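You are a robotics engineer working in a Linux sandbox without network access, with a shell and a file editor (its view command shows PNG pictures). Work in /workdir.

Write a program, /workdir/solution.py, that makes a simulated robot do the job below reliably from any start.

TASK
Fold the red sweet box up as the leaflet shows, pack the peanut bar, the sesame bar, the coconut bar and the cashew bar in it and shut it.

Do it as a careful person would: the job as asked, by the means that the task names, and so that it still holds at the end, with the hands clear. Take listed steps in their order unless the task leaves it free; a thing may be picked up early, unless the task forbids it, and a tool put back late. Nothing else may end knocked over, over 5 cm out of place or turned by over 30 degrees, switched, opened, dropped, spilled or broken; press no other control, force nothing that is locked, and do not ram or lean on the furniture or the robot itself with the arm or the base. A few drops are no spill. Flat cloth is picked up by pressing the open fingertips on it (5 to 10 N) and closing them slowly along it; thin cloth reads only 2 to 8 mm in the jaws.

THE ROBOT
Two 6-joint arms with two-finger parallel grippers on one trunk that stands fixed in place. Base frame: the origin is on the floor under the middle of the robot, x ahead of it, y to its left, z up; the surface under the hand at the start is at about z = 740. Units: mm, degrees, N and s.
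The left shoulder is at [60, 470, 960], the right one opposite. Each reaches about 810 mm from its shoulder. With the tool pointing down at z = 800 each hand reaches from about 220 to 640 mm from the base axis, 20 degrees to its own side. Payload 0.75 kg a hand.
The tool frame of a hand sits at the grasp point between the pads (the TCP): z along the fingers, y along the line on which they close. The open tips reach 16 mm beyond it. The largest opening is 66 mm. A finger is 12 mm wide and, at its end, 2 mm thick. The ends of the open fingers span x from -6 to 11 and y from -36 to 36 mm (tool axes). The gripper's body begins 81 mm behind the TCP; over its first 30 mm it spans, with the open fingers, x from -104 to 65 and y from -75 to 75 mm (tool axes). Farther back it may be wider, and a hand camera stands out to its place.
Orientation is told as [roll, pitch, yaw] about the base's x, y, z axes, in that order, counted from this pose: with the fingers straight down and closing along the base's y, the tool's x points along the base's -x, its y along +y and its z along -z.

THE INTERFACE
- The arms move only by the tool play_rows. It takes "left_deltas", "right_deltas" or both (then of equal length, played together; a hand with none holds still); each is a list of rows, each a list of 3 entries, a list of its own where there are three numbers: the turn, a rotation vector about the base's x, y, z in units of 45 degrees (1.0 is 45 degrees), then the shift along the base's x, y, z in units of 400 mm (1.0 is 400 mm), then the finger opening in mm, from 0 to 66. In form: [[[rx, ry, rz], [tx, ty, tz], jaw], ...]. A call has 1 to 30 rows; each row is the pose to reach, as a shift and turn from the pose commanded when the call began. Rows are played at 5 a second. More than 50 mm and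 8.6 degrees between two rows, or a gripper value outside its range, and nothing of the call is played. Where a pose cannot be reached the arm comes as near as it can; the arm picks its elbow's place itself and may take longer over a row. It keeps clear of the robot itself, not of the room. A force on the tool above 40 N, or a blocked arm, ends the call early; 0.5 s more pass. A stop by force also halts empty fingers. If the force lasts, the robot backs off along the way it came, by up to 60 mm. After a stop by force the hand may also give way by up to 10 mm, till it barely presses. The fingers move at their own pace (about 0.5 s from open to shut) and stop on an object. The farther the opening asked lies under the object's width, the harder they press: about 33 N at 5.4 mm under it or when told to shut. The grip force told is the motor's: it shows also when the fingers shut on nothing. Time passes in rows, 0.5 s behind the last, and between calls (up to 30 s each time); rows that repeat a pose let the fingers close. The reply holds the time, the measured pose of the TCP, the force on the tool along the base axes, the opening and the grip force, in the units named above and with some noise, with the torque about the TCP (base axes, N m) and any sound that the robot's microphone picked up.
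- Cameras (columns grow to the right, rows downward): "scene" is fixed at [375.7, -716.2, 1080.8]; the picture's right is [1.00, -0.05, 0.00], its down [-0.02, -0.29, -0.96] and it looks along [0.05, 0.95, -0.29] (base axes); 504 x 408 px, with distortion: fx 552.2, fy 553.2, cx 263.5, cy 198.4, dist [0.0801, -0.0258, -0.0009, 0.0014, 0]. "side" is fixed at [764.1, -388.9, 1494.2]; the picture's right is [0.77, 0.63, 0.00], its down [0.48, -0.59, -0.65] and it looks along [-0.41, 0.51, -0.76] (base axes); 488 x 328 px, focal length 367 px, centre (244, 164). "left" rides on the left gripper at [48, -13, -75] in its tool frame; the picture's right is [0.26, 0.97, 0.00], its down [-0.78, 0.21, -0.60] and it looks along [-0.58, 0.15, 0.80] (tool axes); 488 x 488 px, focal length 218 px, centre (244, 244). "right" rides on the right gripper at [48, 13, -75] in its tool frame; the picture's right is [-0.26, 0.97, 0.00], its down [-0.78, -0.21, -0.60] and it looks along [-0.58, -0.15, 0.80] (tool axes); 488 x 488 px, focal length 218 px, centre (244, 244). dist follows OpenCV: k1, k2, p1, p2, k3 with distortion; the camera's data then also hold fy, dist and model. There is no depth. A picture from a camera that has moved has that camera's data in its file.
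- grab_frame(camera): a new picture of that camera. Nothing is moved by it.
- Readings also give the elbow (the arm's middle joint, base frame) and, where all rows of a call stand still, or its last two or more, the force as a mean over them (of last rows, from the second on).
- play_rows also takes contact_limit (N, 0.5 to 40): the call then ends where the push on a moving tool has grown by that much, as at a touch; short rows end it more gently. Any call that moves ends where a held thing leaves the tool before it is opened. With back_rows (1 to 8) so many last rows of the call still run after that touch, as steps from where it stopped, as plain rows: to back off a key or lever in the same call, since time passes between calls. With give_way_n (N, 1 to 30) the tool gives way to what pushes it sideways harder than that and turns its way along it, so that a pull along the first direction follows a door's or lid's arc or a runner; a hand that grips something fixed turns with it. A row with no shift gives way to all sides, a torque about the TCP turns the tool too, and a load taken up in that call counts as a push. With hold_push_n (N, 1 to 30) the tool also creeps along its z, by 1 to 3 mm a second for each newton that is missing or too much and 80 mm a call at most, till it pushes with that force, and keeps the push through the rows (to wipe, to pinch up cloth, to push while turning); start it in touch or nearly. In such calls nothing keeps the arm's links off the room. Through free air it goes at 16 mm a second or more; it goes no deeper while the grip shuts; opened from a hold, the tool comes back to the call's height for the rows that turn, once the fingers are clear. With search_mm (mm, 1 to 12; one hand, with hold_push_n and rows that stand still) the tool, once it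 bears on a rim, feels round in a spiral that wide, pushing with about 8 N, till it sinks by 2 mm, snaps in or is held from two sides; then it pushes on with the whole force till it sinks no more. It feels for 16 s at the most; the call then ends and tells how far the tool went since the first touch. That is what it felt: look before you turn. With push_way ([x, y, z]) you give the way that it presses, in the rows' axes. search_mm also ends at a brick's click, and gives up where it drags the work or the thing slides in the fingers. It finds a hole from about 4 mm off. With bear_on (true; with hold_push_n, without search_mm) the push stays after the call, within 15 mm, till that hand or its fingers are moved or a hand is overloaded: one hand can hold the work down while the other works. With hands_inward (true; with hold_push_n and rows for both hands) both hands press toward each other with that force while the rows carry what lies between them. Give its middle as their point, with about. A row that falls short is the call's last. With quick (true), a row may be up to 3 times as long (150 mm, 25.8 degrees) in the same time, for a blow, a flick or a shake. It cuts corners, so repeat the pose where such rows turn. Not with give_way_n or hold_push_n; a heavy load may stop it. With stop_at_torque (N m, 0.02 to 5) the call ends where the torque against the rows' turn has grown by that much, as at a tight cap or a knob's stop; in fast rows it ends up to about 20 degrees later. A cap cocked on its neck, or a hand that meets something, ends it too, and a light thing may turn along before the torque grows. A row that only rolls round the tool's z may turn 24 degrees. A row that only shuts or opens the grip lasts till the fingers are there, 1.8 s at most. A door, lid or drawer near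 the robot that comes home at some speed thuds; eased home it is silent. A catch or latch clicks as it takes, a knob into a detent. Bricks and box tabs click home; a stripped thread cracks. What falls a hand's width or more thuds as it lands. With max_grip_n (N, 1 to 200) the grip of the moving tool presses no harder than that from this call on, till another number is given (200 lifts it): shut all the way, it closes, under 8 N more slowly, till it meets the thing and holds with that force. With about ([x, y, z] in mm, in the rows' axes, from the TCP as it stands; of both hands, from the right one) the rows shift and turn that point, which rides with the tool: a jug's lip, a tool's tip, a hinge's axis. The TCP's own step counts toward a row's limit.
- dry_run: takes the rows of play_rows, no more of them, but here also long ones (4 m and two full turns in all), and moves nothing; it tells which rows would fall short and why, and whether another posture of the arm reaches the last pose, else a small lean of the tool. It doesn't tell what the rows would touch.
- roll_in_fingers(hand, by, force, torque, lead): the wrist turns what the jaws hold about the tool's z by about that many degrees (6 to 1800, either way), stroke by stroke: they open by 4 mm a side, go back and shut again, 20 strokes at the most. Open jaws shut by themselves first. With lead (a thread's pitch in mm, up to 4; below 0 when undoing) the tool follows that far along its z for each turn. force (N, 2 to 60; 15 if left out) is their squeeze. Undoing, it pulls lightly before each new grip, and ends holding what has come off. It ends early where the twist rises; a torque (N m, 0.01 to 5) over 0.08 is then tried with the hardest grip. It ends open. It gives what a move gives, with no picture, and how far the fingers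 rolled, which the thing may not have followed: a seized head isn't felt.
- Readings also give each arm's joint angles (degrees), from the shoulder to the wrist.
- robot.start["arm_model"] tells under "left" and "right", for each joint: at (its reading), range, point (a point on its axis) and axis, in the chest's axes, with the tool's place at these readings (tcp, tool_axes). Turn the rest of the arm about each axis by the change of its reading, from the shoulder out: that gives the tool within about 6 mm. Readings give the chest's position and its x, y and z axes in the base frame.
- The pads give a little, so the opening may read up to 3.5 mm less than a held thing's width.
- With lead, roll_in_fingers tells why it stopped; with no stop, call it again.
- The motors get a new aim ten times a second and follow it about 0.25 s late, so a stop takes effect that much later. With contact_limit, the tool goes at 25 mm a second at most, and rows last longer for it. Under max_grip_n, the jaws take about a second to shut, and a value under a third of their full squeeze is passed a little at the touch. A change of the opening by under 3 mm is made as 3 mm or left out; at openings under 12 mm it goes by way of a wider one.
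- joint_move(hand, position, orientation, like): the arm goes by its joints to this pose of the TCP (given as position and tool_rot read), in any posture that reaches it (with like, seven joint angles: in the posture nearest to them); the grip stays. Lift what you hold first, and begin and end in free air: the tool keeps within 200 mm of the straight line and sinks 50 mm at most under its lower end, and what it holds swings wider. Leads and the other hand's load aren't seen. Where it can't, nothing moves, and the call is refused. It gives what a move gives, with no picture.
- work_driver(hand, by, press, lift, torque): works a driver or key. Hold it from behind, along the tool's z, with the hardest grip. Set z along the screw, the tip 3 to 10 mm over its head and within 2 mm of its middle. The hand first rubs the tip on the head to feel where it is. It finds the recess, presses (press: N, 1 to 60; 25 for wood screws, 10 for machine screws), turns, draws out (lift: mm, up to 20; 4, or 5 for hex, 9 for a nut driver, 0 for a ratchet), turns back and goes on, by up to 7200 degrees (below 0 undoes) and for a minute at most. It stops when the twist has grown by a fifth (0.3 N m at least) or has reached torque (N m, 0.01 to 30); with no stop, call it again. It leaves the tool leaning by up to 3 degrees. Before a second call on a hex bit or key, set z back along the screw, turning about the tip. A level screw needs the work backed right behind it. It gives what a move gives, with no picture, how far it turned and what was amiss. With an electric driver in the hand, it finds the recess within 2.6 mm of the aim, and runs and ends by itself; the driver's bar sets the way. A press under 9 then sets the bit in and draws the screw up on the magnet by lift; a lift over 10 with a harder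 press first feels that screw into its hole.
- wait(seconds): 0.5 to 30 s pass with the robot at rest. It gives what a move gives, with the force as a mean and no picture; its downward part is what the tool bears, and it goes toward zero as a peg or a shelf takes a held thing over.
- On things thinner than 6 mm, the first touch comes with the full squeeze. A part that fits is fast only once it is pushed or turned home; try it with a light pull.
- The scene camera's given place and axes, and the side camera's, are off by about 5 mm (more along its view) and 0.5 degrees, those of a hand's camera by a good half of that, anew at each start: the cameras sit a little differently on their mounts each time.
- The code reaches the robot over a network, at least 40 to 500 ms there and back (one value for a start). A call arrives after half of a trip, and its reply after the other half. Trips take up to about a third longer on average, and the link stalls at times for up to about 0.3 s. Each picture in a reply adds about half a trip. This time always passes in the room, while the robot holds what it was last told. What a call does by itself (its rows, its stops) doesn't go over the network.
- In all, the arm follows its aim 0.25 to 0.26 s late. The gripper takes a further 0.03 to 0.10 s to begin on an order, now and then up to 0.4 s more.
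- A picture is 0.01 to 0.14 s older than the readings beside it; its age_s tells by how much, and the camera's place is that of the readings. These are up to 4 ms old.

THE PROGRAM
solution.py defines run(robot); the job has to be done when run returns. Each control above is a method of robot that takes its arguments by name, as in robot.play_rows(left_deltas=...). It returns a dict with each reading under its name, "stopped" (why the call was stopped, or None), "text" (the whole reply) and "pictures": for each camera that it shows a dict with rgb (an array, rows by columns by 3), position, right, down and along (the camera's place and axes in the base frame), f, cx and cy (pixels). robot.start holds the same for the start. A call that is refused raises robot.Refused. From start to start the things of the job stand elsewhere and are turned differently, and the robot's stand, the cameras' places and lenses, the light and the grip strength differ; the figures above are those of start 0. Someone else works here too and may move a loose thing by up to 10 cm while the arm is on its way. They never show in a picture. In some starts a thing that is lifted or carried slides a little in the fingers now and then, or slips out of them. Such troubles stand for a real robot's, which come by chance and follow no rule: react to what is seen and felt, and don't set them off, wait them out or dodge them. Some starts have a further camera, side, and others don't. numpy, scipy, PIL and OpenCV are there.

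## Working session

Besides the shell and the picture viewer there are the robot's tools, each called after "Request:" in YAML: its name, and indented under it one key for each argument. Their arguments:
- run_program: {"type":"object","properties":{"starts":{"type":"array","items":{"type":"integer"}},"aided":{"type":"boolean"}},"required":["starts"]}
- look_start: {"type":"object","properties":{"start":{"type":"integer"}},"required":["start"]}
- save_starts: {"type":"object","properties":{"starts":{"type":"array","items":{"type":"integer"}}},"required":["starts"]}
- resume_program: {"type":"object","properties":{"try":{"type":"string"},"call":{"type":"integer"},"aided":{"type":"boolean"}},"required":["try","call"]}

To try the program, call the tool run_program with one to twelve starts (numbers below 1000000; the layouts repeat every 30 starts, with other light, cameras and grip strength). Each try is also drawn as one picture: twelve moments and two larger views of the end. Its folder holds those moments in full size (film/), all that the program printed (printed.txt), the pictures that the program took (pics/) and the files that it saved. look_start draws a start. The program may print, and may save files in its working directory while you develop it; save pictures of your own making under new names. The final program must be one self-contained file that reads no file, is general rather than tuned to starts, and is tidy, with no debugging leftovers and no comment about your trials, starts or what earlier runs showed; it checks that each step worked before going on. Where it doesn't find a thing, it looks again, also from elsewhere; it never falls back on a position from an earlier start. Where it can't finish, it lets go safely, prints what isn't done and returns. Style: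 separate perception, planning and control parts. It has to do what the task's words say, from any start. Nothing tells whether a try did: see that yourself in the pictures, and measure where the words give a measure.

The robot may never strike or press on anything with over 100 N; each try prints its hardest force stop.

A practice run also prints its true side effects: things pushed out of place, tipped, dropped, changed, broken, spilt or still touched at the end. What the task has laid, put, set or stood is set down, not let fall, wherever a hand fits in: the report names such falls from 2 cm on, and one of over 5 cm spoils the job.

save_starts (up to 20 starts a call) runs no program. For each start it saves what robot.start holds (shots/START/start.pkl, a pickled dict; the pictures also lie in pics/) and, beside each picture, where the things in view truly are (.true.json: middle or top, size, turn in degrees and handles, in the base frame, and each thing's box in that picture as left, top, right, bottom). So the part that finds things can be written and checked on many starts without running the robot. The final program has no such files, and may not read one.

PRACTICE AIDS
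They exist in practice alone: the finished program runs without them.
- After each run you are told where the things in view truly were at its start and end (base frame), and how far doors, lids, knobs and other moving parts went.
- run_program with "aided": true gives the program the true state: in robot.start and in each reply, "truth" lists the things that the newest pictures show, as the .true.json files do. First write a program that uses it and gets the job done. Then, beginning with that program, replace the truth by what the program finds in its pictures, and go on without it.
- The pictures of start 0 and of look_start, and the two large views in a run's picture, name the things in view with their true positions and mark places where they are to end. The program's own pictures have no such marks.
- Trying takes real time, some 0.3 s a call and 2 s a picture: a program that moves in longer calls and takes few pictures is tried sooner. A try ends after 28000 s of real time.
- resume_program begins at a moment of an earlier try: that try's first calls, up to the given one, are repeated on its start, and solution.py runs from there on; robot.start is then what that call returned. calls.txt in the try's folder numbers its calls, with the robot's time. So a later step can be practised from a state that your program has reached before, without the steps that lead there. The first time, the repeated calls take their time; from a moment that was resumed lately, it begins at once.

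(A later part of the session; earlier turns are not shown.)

```bash
cd /workdir && ls && wc -l src/* && cat build.sh && cat fk.sh && cat st.sh && ls runs | tail -30
```

```text
__pycache__
build.sh
dev
fk.sh
lg.sh
mont.py
o.sh
pics
runs
shots
solution.py
src
st.sh
start0
tmp
    82 src/00_head.py
   263 src/10_models.py
   628 src/20_perception.py
   313 src/30_control.py
   302 src/40_planning.py
   195 src/50_skills.py
   374 src/60_folds.py
   236 src/70_job.py
  2393 total
#!/bin/bash
# build.sh "python settings" [checkpoints...] : debug build;  build.sh clean : the plain program
cd /workdir
if [ "$1" = clean ]; then cat src/[0-8]*.py > solution.py; else
{ cat src/[0-8]*.py dev/dbg.py; python3 - "${@:2}" <<'P'
import base64,sys,pickle,os
CK={}
for f in sys.argv[1:]:
    d,n=os.path.split(f); t=[float(l.split()[1]) for l in open(d+'/calls.txt') if l.split()[0]==n[:-3]][0]
    CK[t]=(f,base64.b64encode(open(f,'rb').read()))
print('CK=%r'%CK)
d=pickle.load(open('/workdir/shots/2/start.pkl','rb')); print('MODEL=%r'%base64.b64encode(pickle.dumps({k:v for k,v in d.items() if k not in('pictures','truth')})))
P
echo "$1"; } > solution.py; fi; python3 -m py_compile solution.py
#!/bin/bash
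export OMP_NUM_THREADS=1 OPENBLAS_NUM_THREADS=1; cd /workdir
(python3 dev/fake.py $1 ${@:3} > tmp/f1.txt 2>&1 &  python3 dev/fake.py $2 ${@:3} > tmp/f2.txt 2>&1; wait); python3 dev/fsum.py tmp/f1.txt tmp/f2.txt
#!/bin/bash
# st.sh RUN : what went wrong in each start of a batch
cd /workdir; for d in runs/$1_start*; do echo "== $d"; grep "PRINT\|!call\|TROUBLE\|!slip\|Error\|!refused" $d/out.txt | grep -v "heard: click\|!call.*passed its limit" | cut -c1-${W:-170} | uniq; grep -o ">> [a-z_]*" $d/out.txt | cut -c4- | uniq -c | awk '{printf "%s%s ", $2, ($1>1?"x"$1:"")} END {print ""}' | sed 's/break_edgex2 raise_sidex2 fold_earsx2/S/; s/carry tip_base crease_inner_wall raise_front lock_front raise_back/W/; s/carry fold_wing double_wing fold_wing double_wing fold_flap/L/'; done
054_start21
055_start21
056_start32
056_start33
056_start35
056_start36
056_start37
056_start40
056_start41
056_start43
056_start44
056_start49
056_start54
056_start58
057_start41
058_start35
058_start37
058_start41
058_start60
058_start61
058_start64
058_start68
058_start69
058_start72
058_start75
058_start77
058_start82
059_start35
060_start35
061_start35
```

```bash
cd /workdir && cat src/70_job.py src/50_skills.py
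```

```text
class Skills(Folds):
    """Adds the handling of the bars, which are soft and are gripped lightly."""

    def hover(self, name, goal):
        """Bring a hand over a bar and see it from there; returns the grasp and where the bar is."""
        for _ in range(3):
            bar = self.bars[name]
            grasp = choose_grasp(self.world, bar, goal, self.room(but=name), tried=self.tried)
            if not grasp:
                raise Trouble(f"no hand can take the {name}")
            self.tried.append(grasp.taking(bar))
            self.travel(grasp.hand, grasp.taking(bar).shifted(45 * UP), within=4)
            found = find_bar([self.rig.view(grasp.hand), self.rig.view("scene")], name, bar)
            if not found:
                raise Trouble(f"the {name} is not where it was")
            self.bars[name] = found
            if found.off(bar) < 15:
                return grasp, found
        raise Trouble(f"the {name} does not lie still")

    def lay_down(self, hand, pose):
        width = self.rig.arms[hand].gap
        self.rig.move({hand: pose.shifted(3 * UP)}, 20, within=1.2)
        self.follow(hand, [pose.but(push=-3 * UP)], step=3)
        opened = pose.but(jaw=width + 7, load=None)
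        self.rig.move({hand: [opened] * 3 + [opened.shifted(60 * UP)]}, 20, max_grip_n=200)

    def bring(self, name, grasp, goal, rise):
        """Carry the bar in a hand over its goal, see how it sits in the fingers, and lay it down.

        A bar from the front crosses the box's wall lengthwise, in line with its place.
        """
        rig, hand, into_box = self.rig, grasp.hand, goal().p[2] > TABLE
        above = UP * (47 if into_box else 28)
        over = grasp.laying(goal()).shifted(above + rise)
        if into_box and self.box.local(rig.pose(hand).at)[0] < -110 and hand == "left":
            self.travel(hand, over.shifted(-118 * self.box.R[:, 0]))
        self.travel(hand, over, within=4)
        views = [rig.view(hand), rig.view("scene")]
        carried = Bar(*rig.pose(hand).at - grasp.HEIGHT * UP, goal().yaw)
        found = find_bar(views[:1], name, carried, 0.25)
        slid = carried.R[:, 0] * (carried.R[:, 0] @ (found.p - carried.p) if found and found.off(carried) < 30 else 0)
        self.world.update(views, [])
        place = grasp.laying(goal()).shifted(rise - slid)
        if place.shifted(above).off(rig.goal(hand)) > 6:
            self.travel(hand, place.shifted(above), within=4)
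        self.lay_down(hand, place)

    def move_bar(self, name, goal):
        """Take a bar and lay it down; goal() tells where, as the box is then seen."""
        rig = self.rig
        grasp, bar = self.hover(name, goal())
        hand, take, held = grasp.hand, grasp.taking(bar), grasp.holding(bar)
        rig.move({hand: [take.shifted(18 * UP), take]}, 15, within=2)
        if rig.pose(hand).at[2] > take.at[2] + 5:
            raise Trouble(f"the fingers do not get down beside the {name}")
        rig.move({hand: [take.but(jaw=0)] * 7}, free=False, max_grip_n=5)
        width = rig.arms[hand].gap
        if np.abs(width - BAR[1:]).min() > 6:
            raise Trouble(f"the fingers missed the {name}")
        del self.bars[name]
        try:
            rig.move({hand: held.shifted(26 * UP)}, 15)
            self.bring(name, grasp, goal, max(0, BAR[1] - 2 - width) / 2 * UP)
            bar = Bar(*goal().p, goal().yaw, fallen=bar.fallen)
        except Trouble as trouble:
            if abs(rig.arms[hand].gap - width) > 5:
                bar = Bar(*rig.pose(hand).at[:2], TABLE, bar.yaw, fallen=True)
                raise Trouble(f"the {name} slipped from the fingers") from trouble
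            self.travel(hand, held.shifted(26 * UP))
            self.lay_down(hand, held)
            raise
        finally:
            self.bars[name] = bar

    def park(self, name, area, later):
        """Lay a bar on bare table outside the work area, from where it can be packed in the box as that is later."""
        bar, others = self.bars[name], np.vstack([BALL, *(b.outline() for n, b in self.bars.items() if n != name)])
        hands = [hand for hand in HANDS if best_grasp(self.world, hand, bar, bar, self.room())]
        spots = [spot for spot in parking_spots(bar, (area, self.cluttered, others[:, :2]), (22, 12, 34))
                 if any(SIGN[hand] * spot.p[1] > -100 for hand in hands)]
        for spot in spots[:20]:
            if (choose_grasp(self.world, bar, spot, self.room())
                    and choose_grasp(self.world, spot, slot(later, 0), Room(later, others), 10)):
                return self.move_bar(name, lambda: spot)
        between_hands = Bar(310, 0, TABLE + CARD, 90)
        if len(hands) == 1 and self.box["right side"] < 20 and cKDTree(others).query(between_hands.outline())[0].min() > 20:
            return self.move_bar(name, lambda: between_hands)
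        raise Trouble(f"there is no room to put the {name} aside")


# ======================================================================= the job

class Job:
    """The steps in their order, each looked at before the next one."""

    PARTS = ("fold the box", "pack the four bars", "shut the lid")

    def __init__(self, robot):
        self.skills = Skills(Rig(robot))
        self.stations, self.to_do = [], self.PARTS

    @property
    def box(self):
        return self.skills.box

    def attempt(self, action, *arguments):
        """Run an action; if it goes wrong, let go.  Tells whether it ran to its end."""
        try:
            action(*arguments)
            return True
        except Trouble as trouble:
            print(f"Trouble in {action.__name__}: {trouble}")
            self.skills.let_go()
            return False

    def insist(self, action, *arguments):
        """Run an action that has to succeed, three times at the most."""
        if not (self.attempt(action, *arguments) or self.attempt(action, *arguments)):
            action(*arguments)

    def achieve(self, least, action, *arguments, watch=(), slack=5):
        """Repeat an action, a little more strongly each time, until the creases are seen at these angles or more.

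        After the strongest action they may lack slack degrees.
        """
        def short(by=0):
            return any(self.box[name] < angle - by for name, angle in least.items())

        creases, more = [name for name in (*least, *watch) if name in PANELS], 0
        for _ in range(8):
            if more > 2 or (more and not short()):
                break
            self.make_ready()
            more += self.attempt(action, *arguments, more)
            self.insist(self.skills.look, creases)
            if short():
                self.insist(self.skills.look, creases, True)
        if short(slack) or not more:
            raise Trouble("these creases do not stay folded: " + ", ".join(least))

    def make_ready(self):
        """Get the bars out of the way and the box to its place, also when someone has moved either."""
        skills, station = self.skills, self.stations[0]
        for _ in range(24):
            area = work_area(self.box, self.stations)
            near = cKDTree(area)
            in_the_way = [name for name, bar in skills.bars.items() if len(self.stations) > 1
                          and near.query(bar.outline()[:, :2])[0].min() < 10]
            if in_the_way:
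                skills.let_go()
                if not self.attempt(skills.park, in_the_way[0], area, self.stations[-1].box):
                    self.insist(skills.survey)
            elif not station.holds(self.box):
                skills.let_go()
                self.attempt(skills.carry if self.box["right side"] > 60 else skills.drag, station.place)
            else:
                return
            self.insist(skills.look)
        raise Trouble("the box cannot be brought to a place where it can be folded")

    def fold(self):
        skills, self.stations = self.skills, stations(self.box)
        for hand in HANDS:
            self.achieve({hand + " side": 10}, skills.break_edge, hand)
        for hand in ("right", "left"):
            self.achieve({hand + " side": 78}, skills.raise_side, hand, watch=(hand + " front ear", hand + " back ear"))
        for hand in HANDS:
            self.achieve({hand + " front ear": 62, hand + " back ear": 62}, skills.fold_ears, hand)
        del self.stations[0]
        self.achieve({"front": 13}, skills.tip_base)
        self.achieve({"curl": 45}, skills.crease_inner_wall, watch=("front", "inner"))
        self.achieve({"front": 42}, skills.raise_front, watch=("inner",))
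        for _ in range(3):
            self.achieve({"front": 82}, skills.lock_front, watch=("top", "inner"))
            if skills.rig.clicked:
                break
        for name, angle in (("front", 89.3), ("top", 86), ("inner", 93), ("left side", 89), ("right side", 89),
                            ("left front ear", 89.5), ("right front ear", 89.5)):
            skills.world.expect(name, angle, 1)
        self.achieve({"back": 32}, skills.raise_back, watch=("lid", "flap"))
        del self.stations[0]
        for side in HANDS:
            self.achieve({side + " wing": 50}, skills.fold_wing, side, watch=("back", "lid"))
            self.achieve({side + " wing": 90}, skills.double_wing, side, watch=("back", "lid"))
        self.achieve({"flap": 48}, skills.fold_flap, watch=("back", "lid"))

    def inside(self):
        """The bars that are seen inside the box, with their places across it."""
        spots = {name: self.box.local(self.skills.bars[name].p) for name in self.skills.seen}
        return {name: v for name, (u, v, w) in spots.items() if abs(u) < 45 and abs(v) < 88 and w < 25}

    def pack(self):
        """Lay the bars in one by one; one that falls into the box is laid anew if the fingers fit beside it."""
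        skills, packed, tries = self.skills, {}, dict.fromkeys(HUES, 0)
        while len(packed) < len(HUES):
            name = next(name for name in HUES if name not in packed)
            if name not in skills.bars:
                self.insist(skills.survey)
            tries[name] += 1
            if name not in skills.bars or tries[name] > 8:
                raise Trouble(f"the {name} " + ("cannot be packed" if name in skills.bars else "is not to be seen"))
            self.make_ready()
            v = free_slot(packed.values())
            moved = self.attempt(skills.move_bar, name, lambda: slot(self.box, v))
            self.insist(skills.look, ("back", "lid"))
            if not moved or name not in skills.seen:
                self.insist(skills.survey)
            inside = self.inside()
            if moved or name in inside and (tries[name] > 3 or finger_room(skills.bars[name], skills.room(but=name)) < 7):
                packed[name] = v
            packed = {n: inside.get(n, v) for n, v in packed.items() if n in inside or n not in skills.seen}

    def run(self):
        self.skills.get_bearings()
        for k, part in enumerate((self.fold, self.pack, self.shut)):
            self.to_do = self.PARTS[k:]
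            part()

    def shut(self):
        self.achieve({"back": 80, "lid": 80}, self.skills.shut_lid, watch=("flap",), slack=0)


def run(robot):
    rig = Rig(robot)
    blanks = find_blank([rig.view(name, robot.start["pictures"][name]) for name in ("scene", *HANDS)])
    job = Job(Mirror(robot) if blanks and blanks[0].p[1] > 0 else robot)
    try:
        job.run()
        print("The box is folded, packed and shut.")
    except Trouble as trouble:
        print(f"Giving up, because {trouble}. Not done: {', '.join(job.to_do)}.")
        try:
            job.skills.stand_back()
        except Trouble as further:
            print(f"A hand could not draw back: {further}")
# ======================================================================== skills

class Moves:
    """What the hands do at every step: travel, look, hold down, pinch, let go."""

    def __init__(self, rig):
        self.rig, self.world = rig, rig.world
        self.bars, self.seen, self.cluttered, self.tried = {}, set(), None, []

    @property
    def box(self):
        return self.world.box

    def room(self, hand=None, but=None):
        """What is in the way, but for one bar; for a given hand that includes the other arm."""
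        clouds = [bar.outline() for name, bar in self.bars.items() if name != but]
        return Room(self.box, np.vstack(clouds + [self.rig.bulk(OTHER[hand]) if hand else BALL]))

    def suppose(self, angles):
        """Note what an action should have made of these creases, until they are seen."""
        for name, angle in angles.items():
            self.world.expect(name, angle, 7)

    def dwell(self, seconds=7.0):
        """Give a crease the time to take its set."""
        self.rig.call(self.rig.robot.wait, seconds=seconds)

    def way(self, hand, pose, near):
        """A free way to near, from where a hand can go on to pose."""
        rig, other = self.rig, OTHER[hand]
        if hand in rig.holds:
            self.leave(hand)
        if other not in rig.holds and apart(rig.goal(other), pose) < 45:
            aside = max((vantage(self.box, other).shifted(vec(0, SIGN[other] * y, 0)) for y in range(0, 330, 80)),
                        key=lambda place: min(60, apart(place, pose)))
            rig.move({other: route(self.world, other, rig.goal(other), aside, self.room(other))}, 45, 8)
        return route(self.world, hand, rig.goal(hand), near, self.room(hand))

    def travel(self, hand, pose, within=None):
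        if hand in self.rig.holds or self.rig.goal(hand).off(pose) > 12 or within:
            self.rig.move({hand: self.way(hand, pose, pose)}, 45, 8, within=within)

    def approach(self, hand, pose, back=30.0, via=None, within=1.0):
        """Go to a pose at the box, the last stretch along the fingers or from a shift via.

        Unless the other hand holds the box, first make sure from there that it has not been moved.
        """
        near = pose.backed(back) if via is None else pose.shifted(via)
        way = self.way(hand, pose, near)
        if not self.rig.holds:
            self.rig.move({hand: way}, 45, 8)
            if displaced(self.box, [self.rig.view(hand), self.rig.view("scene")]):
                raise Trouble("the box has been moved")
            way = []
        last = pose.toward(near, 8 / np.linalg.norm(near.at - pose.at))
        self.rig.move({hand: way + [last, pose]}, 40, 8, within=within)

    def handy(self, hand, grip, *span):
        """grip(value) gives poses over a span of values; returns it with the hand the easier way round."""
        room = self.room(hand if OTHER[hand] in self.rig.holds else None)
        return max(grip, lambda value: grip(value).flipped(),
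                   key=lambda g: ease(self.world, hand, [g(value) for value in np.linspace(*span, 7)], room))

    def follow(self, hand, poses, step=6.0):
        self.rig.move({hand: poses}, step, 5, free=False)

    def drive_hands(self, poses, ways, forces, most=15.0):
        """Go to poses against creases, adding to the force where a hand lags along these ways; returns the forces."""
        rig, ways, forces, lags = self.rig, np.atleast_2d(ways), dict(forces), {}
        for _ in range(4):
            rig.move({h: [pose.but(push=pose.push + forces[h])] * 2 for h, pose in poses.items()}, 4, 5, free=False)
            for hand, pose in poses.items():
                lag = ways @ (pose.at - rig.pose(hand, pose.point).at)
                gain, lags[hand] = 0.9 if lag @ lags.get(hand, lag) > 0 else 0.5, lag
                force = forces[hand] + gain * np.linalg.solve(ways @ rig.arms[hand].give(pose.at) @ ways.T, lag) @ ways
                forces[hand] = force * min(1, most / (np.linalg.norm(force) + 1e-6))
            if max(map(np.linalg.norm, lags.values())) < 2.3:
                break
        return forces

    def drive(self, hand, pose, ways, force, most=15.0):
        return self.drive_hands({hand: pose}, ways, {hand: force}, most)[hand]

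    def press(self, hand, u, v, w=CARD + 1, tilt=35.0, force=18.0, toward=None, yaw=0.0):
        """Hold the card down with the shut fingertips, the wrist leaning to the hand's own side."""
        touch = Pose(self.box.at(u, v, w), leaning(tilt, SIGN[hand] * 90 if toward is None else toward, yaw))
        if hand not in self.rig.holds or self.rig.holds[hand].off(touch) > 10:
            self.approach(hand, touch.shifted(6 * UP), within=2)
            self.rig.move({hand: [touch, touch.but(push=-force * UP)]}, 4, free=False)

    def pinch(self, hand, grip, opening=26.0):
        self.approach(hand, grip.but(jaw=opening, push=(0, 0, 0)), back=35)
        self.rig.move({hand: [grip] * 3}, free=False)

    def leave(self, hand, jaw=None, back=45.0):
        """Stop pushing, open if asked, and draw back along the fingers."""
        here = self.rig.goal(hand)
        poses = [here.shifted(-0.2 * here.push).but(push=(0, 0, 0), load=None)]
        if jaw is not None:
            poses += [poses[0].but(jaw=jaw)] * 3
        self.rig.move({hand: poses + [poses[-1].backed(back)]}, 15, max_grip_n=200)

    def let_go(self):
        """Free both hands from wherever they are at the work; one that cannot draw back far stays near."""
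        for hand in sorted(HANDS, key=lambda h: self.rig.goal(h).push[2], reverse=True):
            arm = self.rig.arms[hand]
            if hand in self.rig.holds or self.room().clearance(self.rig.pose(hand).outline()) < 12:
                jaw = min(66, arm.gap + 18) if arm.gap > 1 else None
                for back in (45, 20, 0):
                    with suppress(Trouble):
                        self.leave(hand, jaw, back)
                        break

    def stand_back(self):
        self.let_go()
        for hand in HANDS:
            self.travel(hand, vantage(self.box, hand))

    def look(self, creases=(), thorough=False):
        """Find the box, its angles at these creases, and the bars, by the fixed camera and the free hands' cameras."""
        rig = self.rig
        hands = [hand for hand in HANDS if hand not in rig.holds]
        views = [rig.view(hand) for hand in hands if rig.goal(hand).off(vantage(self.box, hand)) > 60]
        for second in (True, False)[not thorough:]:
            for hand in hands:
                self.travel(hand, vantage(self.box, hand, second))
            views += [rig.view(hand) for hand in hands]
        views.append(rig.view("scene"))
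        if self.world.update(views, list(creases)) >= 60:
            self.track_bars(views)
        elif thorough:
            raise Trouble("the box cannot be seen")
        else:
            self.look(creases, thorough=True)

    def track_bars(self, views):
        found = {name: find_bar(views, name, bar, 0.5) for name, bar in self.bars.items()}
        self.seen = {name for name, bar in found.items() if bar and bar.off(self.bars[name]) < 170}
        self.bars.update({name: found[name] for name in self.seen})

    def overhead(self, x, y):
        """Pictures of both hands from high above the two halves of the table."""
        for hand, s in SIGN.items():
            self.travel(hand, Pose((x, self.box.p[1] + s * y, TABLE + 210), DOWNWARD, 66))
        return [self.rig.view(hand) for hand in HANDS]

    def survey(self, views=None):
        """Find the bars and the bare table from above, looking from further places while a bar is missing."""
        views = views or self.overhead(300, 230) + self.overhead(430, 230) + [self.rig.view("scene")]
        fallen = [name for name, bar in self.bars.items() if bar.fallen]
        for further in ((), (480, 300), (330, 120)):
            views += self.overhead(*further) if further else []
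            for view in views:
                self.world.place(view)
            found = {name: (find_fallen_bar if name in fallen else find_bar)(views, name, self.bars.get(name))
                     for name in HUES}
            if all(found.values()):
                break
        self.seen = {name for name in HUES if found[name]}
        self.bars = {name: found[name] or self.bars[name] for name in HUES if found[name] or name in fallen}
        table = lattice(np.arange(170, 640, 4), np.arange(-560, 560, 4), TABLE)
        cluttered = table[~bare_table(views, table, self.box.p[1])]
        known = cKDTree(np.vstack([self.box.rim(), *(bar.outline() for bar in self.bars.values())]))
        self.cluttered = cluttered[known.query(cluttered)[0] > 16, :2]

    def from_the_sides(self, shift, roll, pitch, yaw):
        """Pictures of both hands from leaning poses on either side of the blank."""
        middle = vec(np.clip(self.box.p[0], 360, 400), self.box.p[1], TABLE)
        for hand, s in SIGN.items():
            self.travel(hand, Pose(middle + vec(1, s, 1) * shift, attitude(-s * roll, pitch, s * yaw), 66))
        return [self.rig.view(hand) for hand in HANDS]

    def get_bearings(self):
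        """Find the blank, learn from it where the hands and the cameras truly are, and find the bars."""
        rig, world = self.rig, self.world
        scene, *views = [rig.view(name, rig.robot.start["pictures"][name]) for name in ("scene", *HANDS)]
        for _ in range(4):
            blanks = find_blank([scene, *views])
            world.assume(search_place(blanks[0], [scene]) if blanks else FLAT.moved(370, 0, 0))
            views += self.overhead(300, 230) + self.overhead(430, 230) + self.from_the_sides((-20, 150, 130), 40, 0, 0)
            scene = rig.view("scene")
            if blanks and not displaced(self.box, [scene]):
                break
            views = [] if blanks else views
        else:
            raise Trouble("the flat red box is not to be seen lying still")
        world.calibrate(blanks, scene, views)
        for pose in (((-30, 130, 90), 20, -15, -35), ((-20, 150, 60), 45, 10, 25)):
            closer, scene = self.from_the_sides(*pose), rig.view("scene")
            if displaced(self.box, [scene, *closer]):
                world.update([scene, *closer], [])
            world.absorb(closer, (16, 10, 6, 3, 3), fingers=True)
        self.survey(views + [scene])
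```

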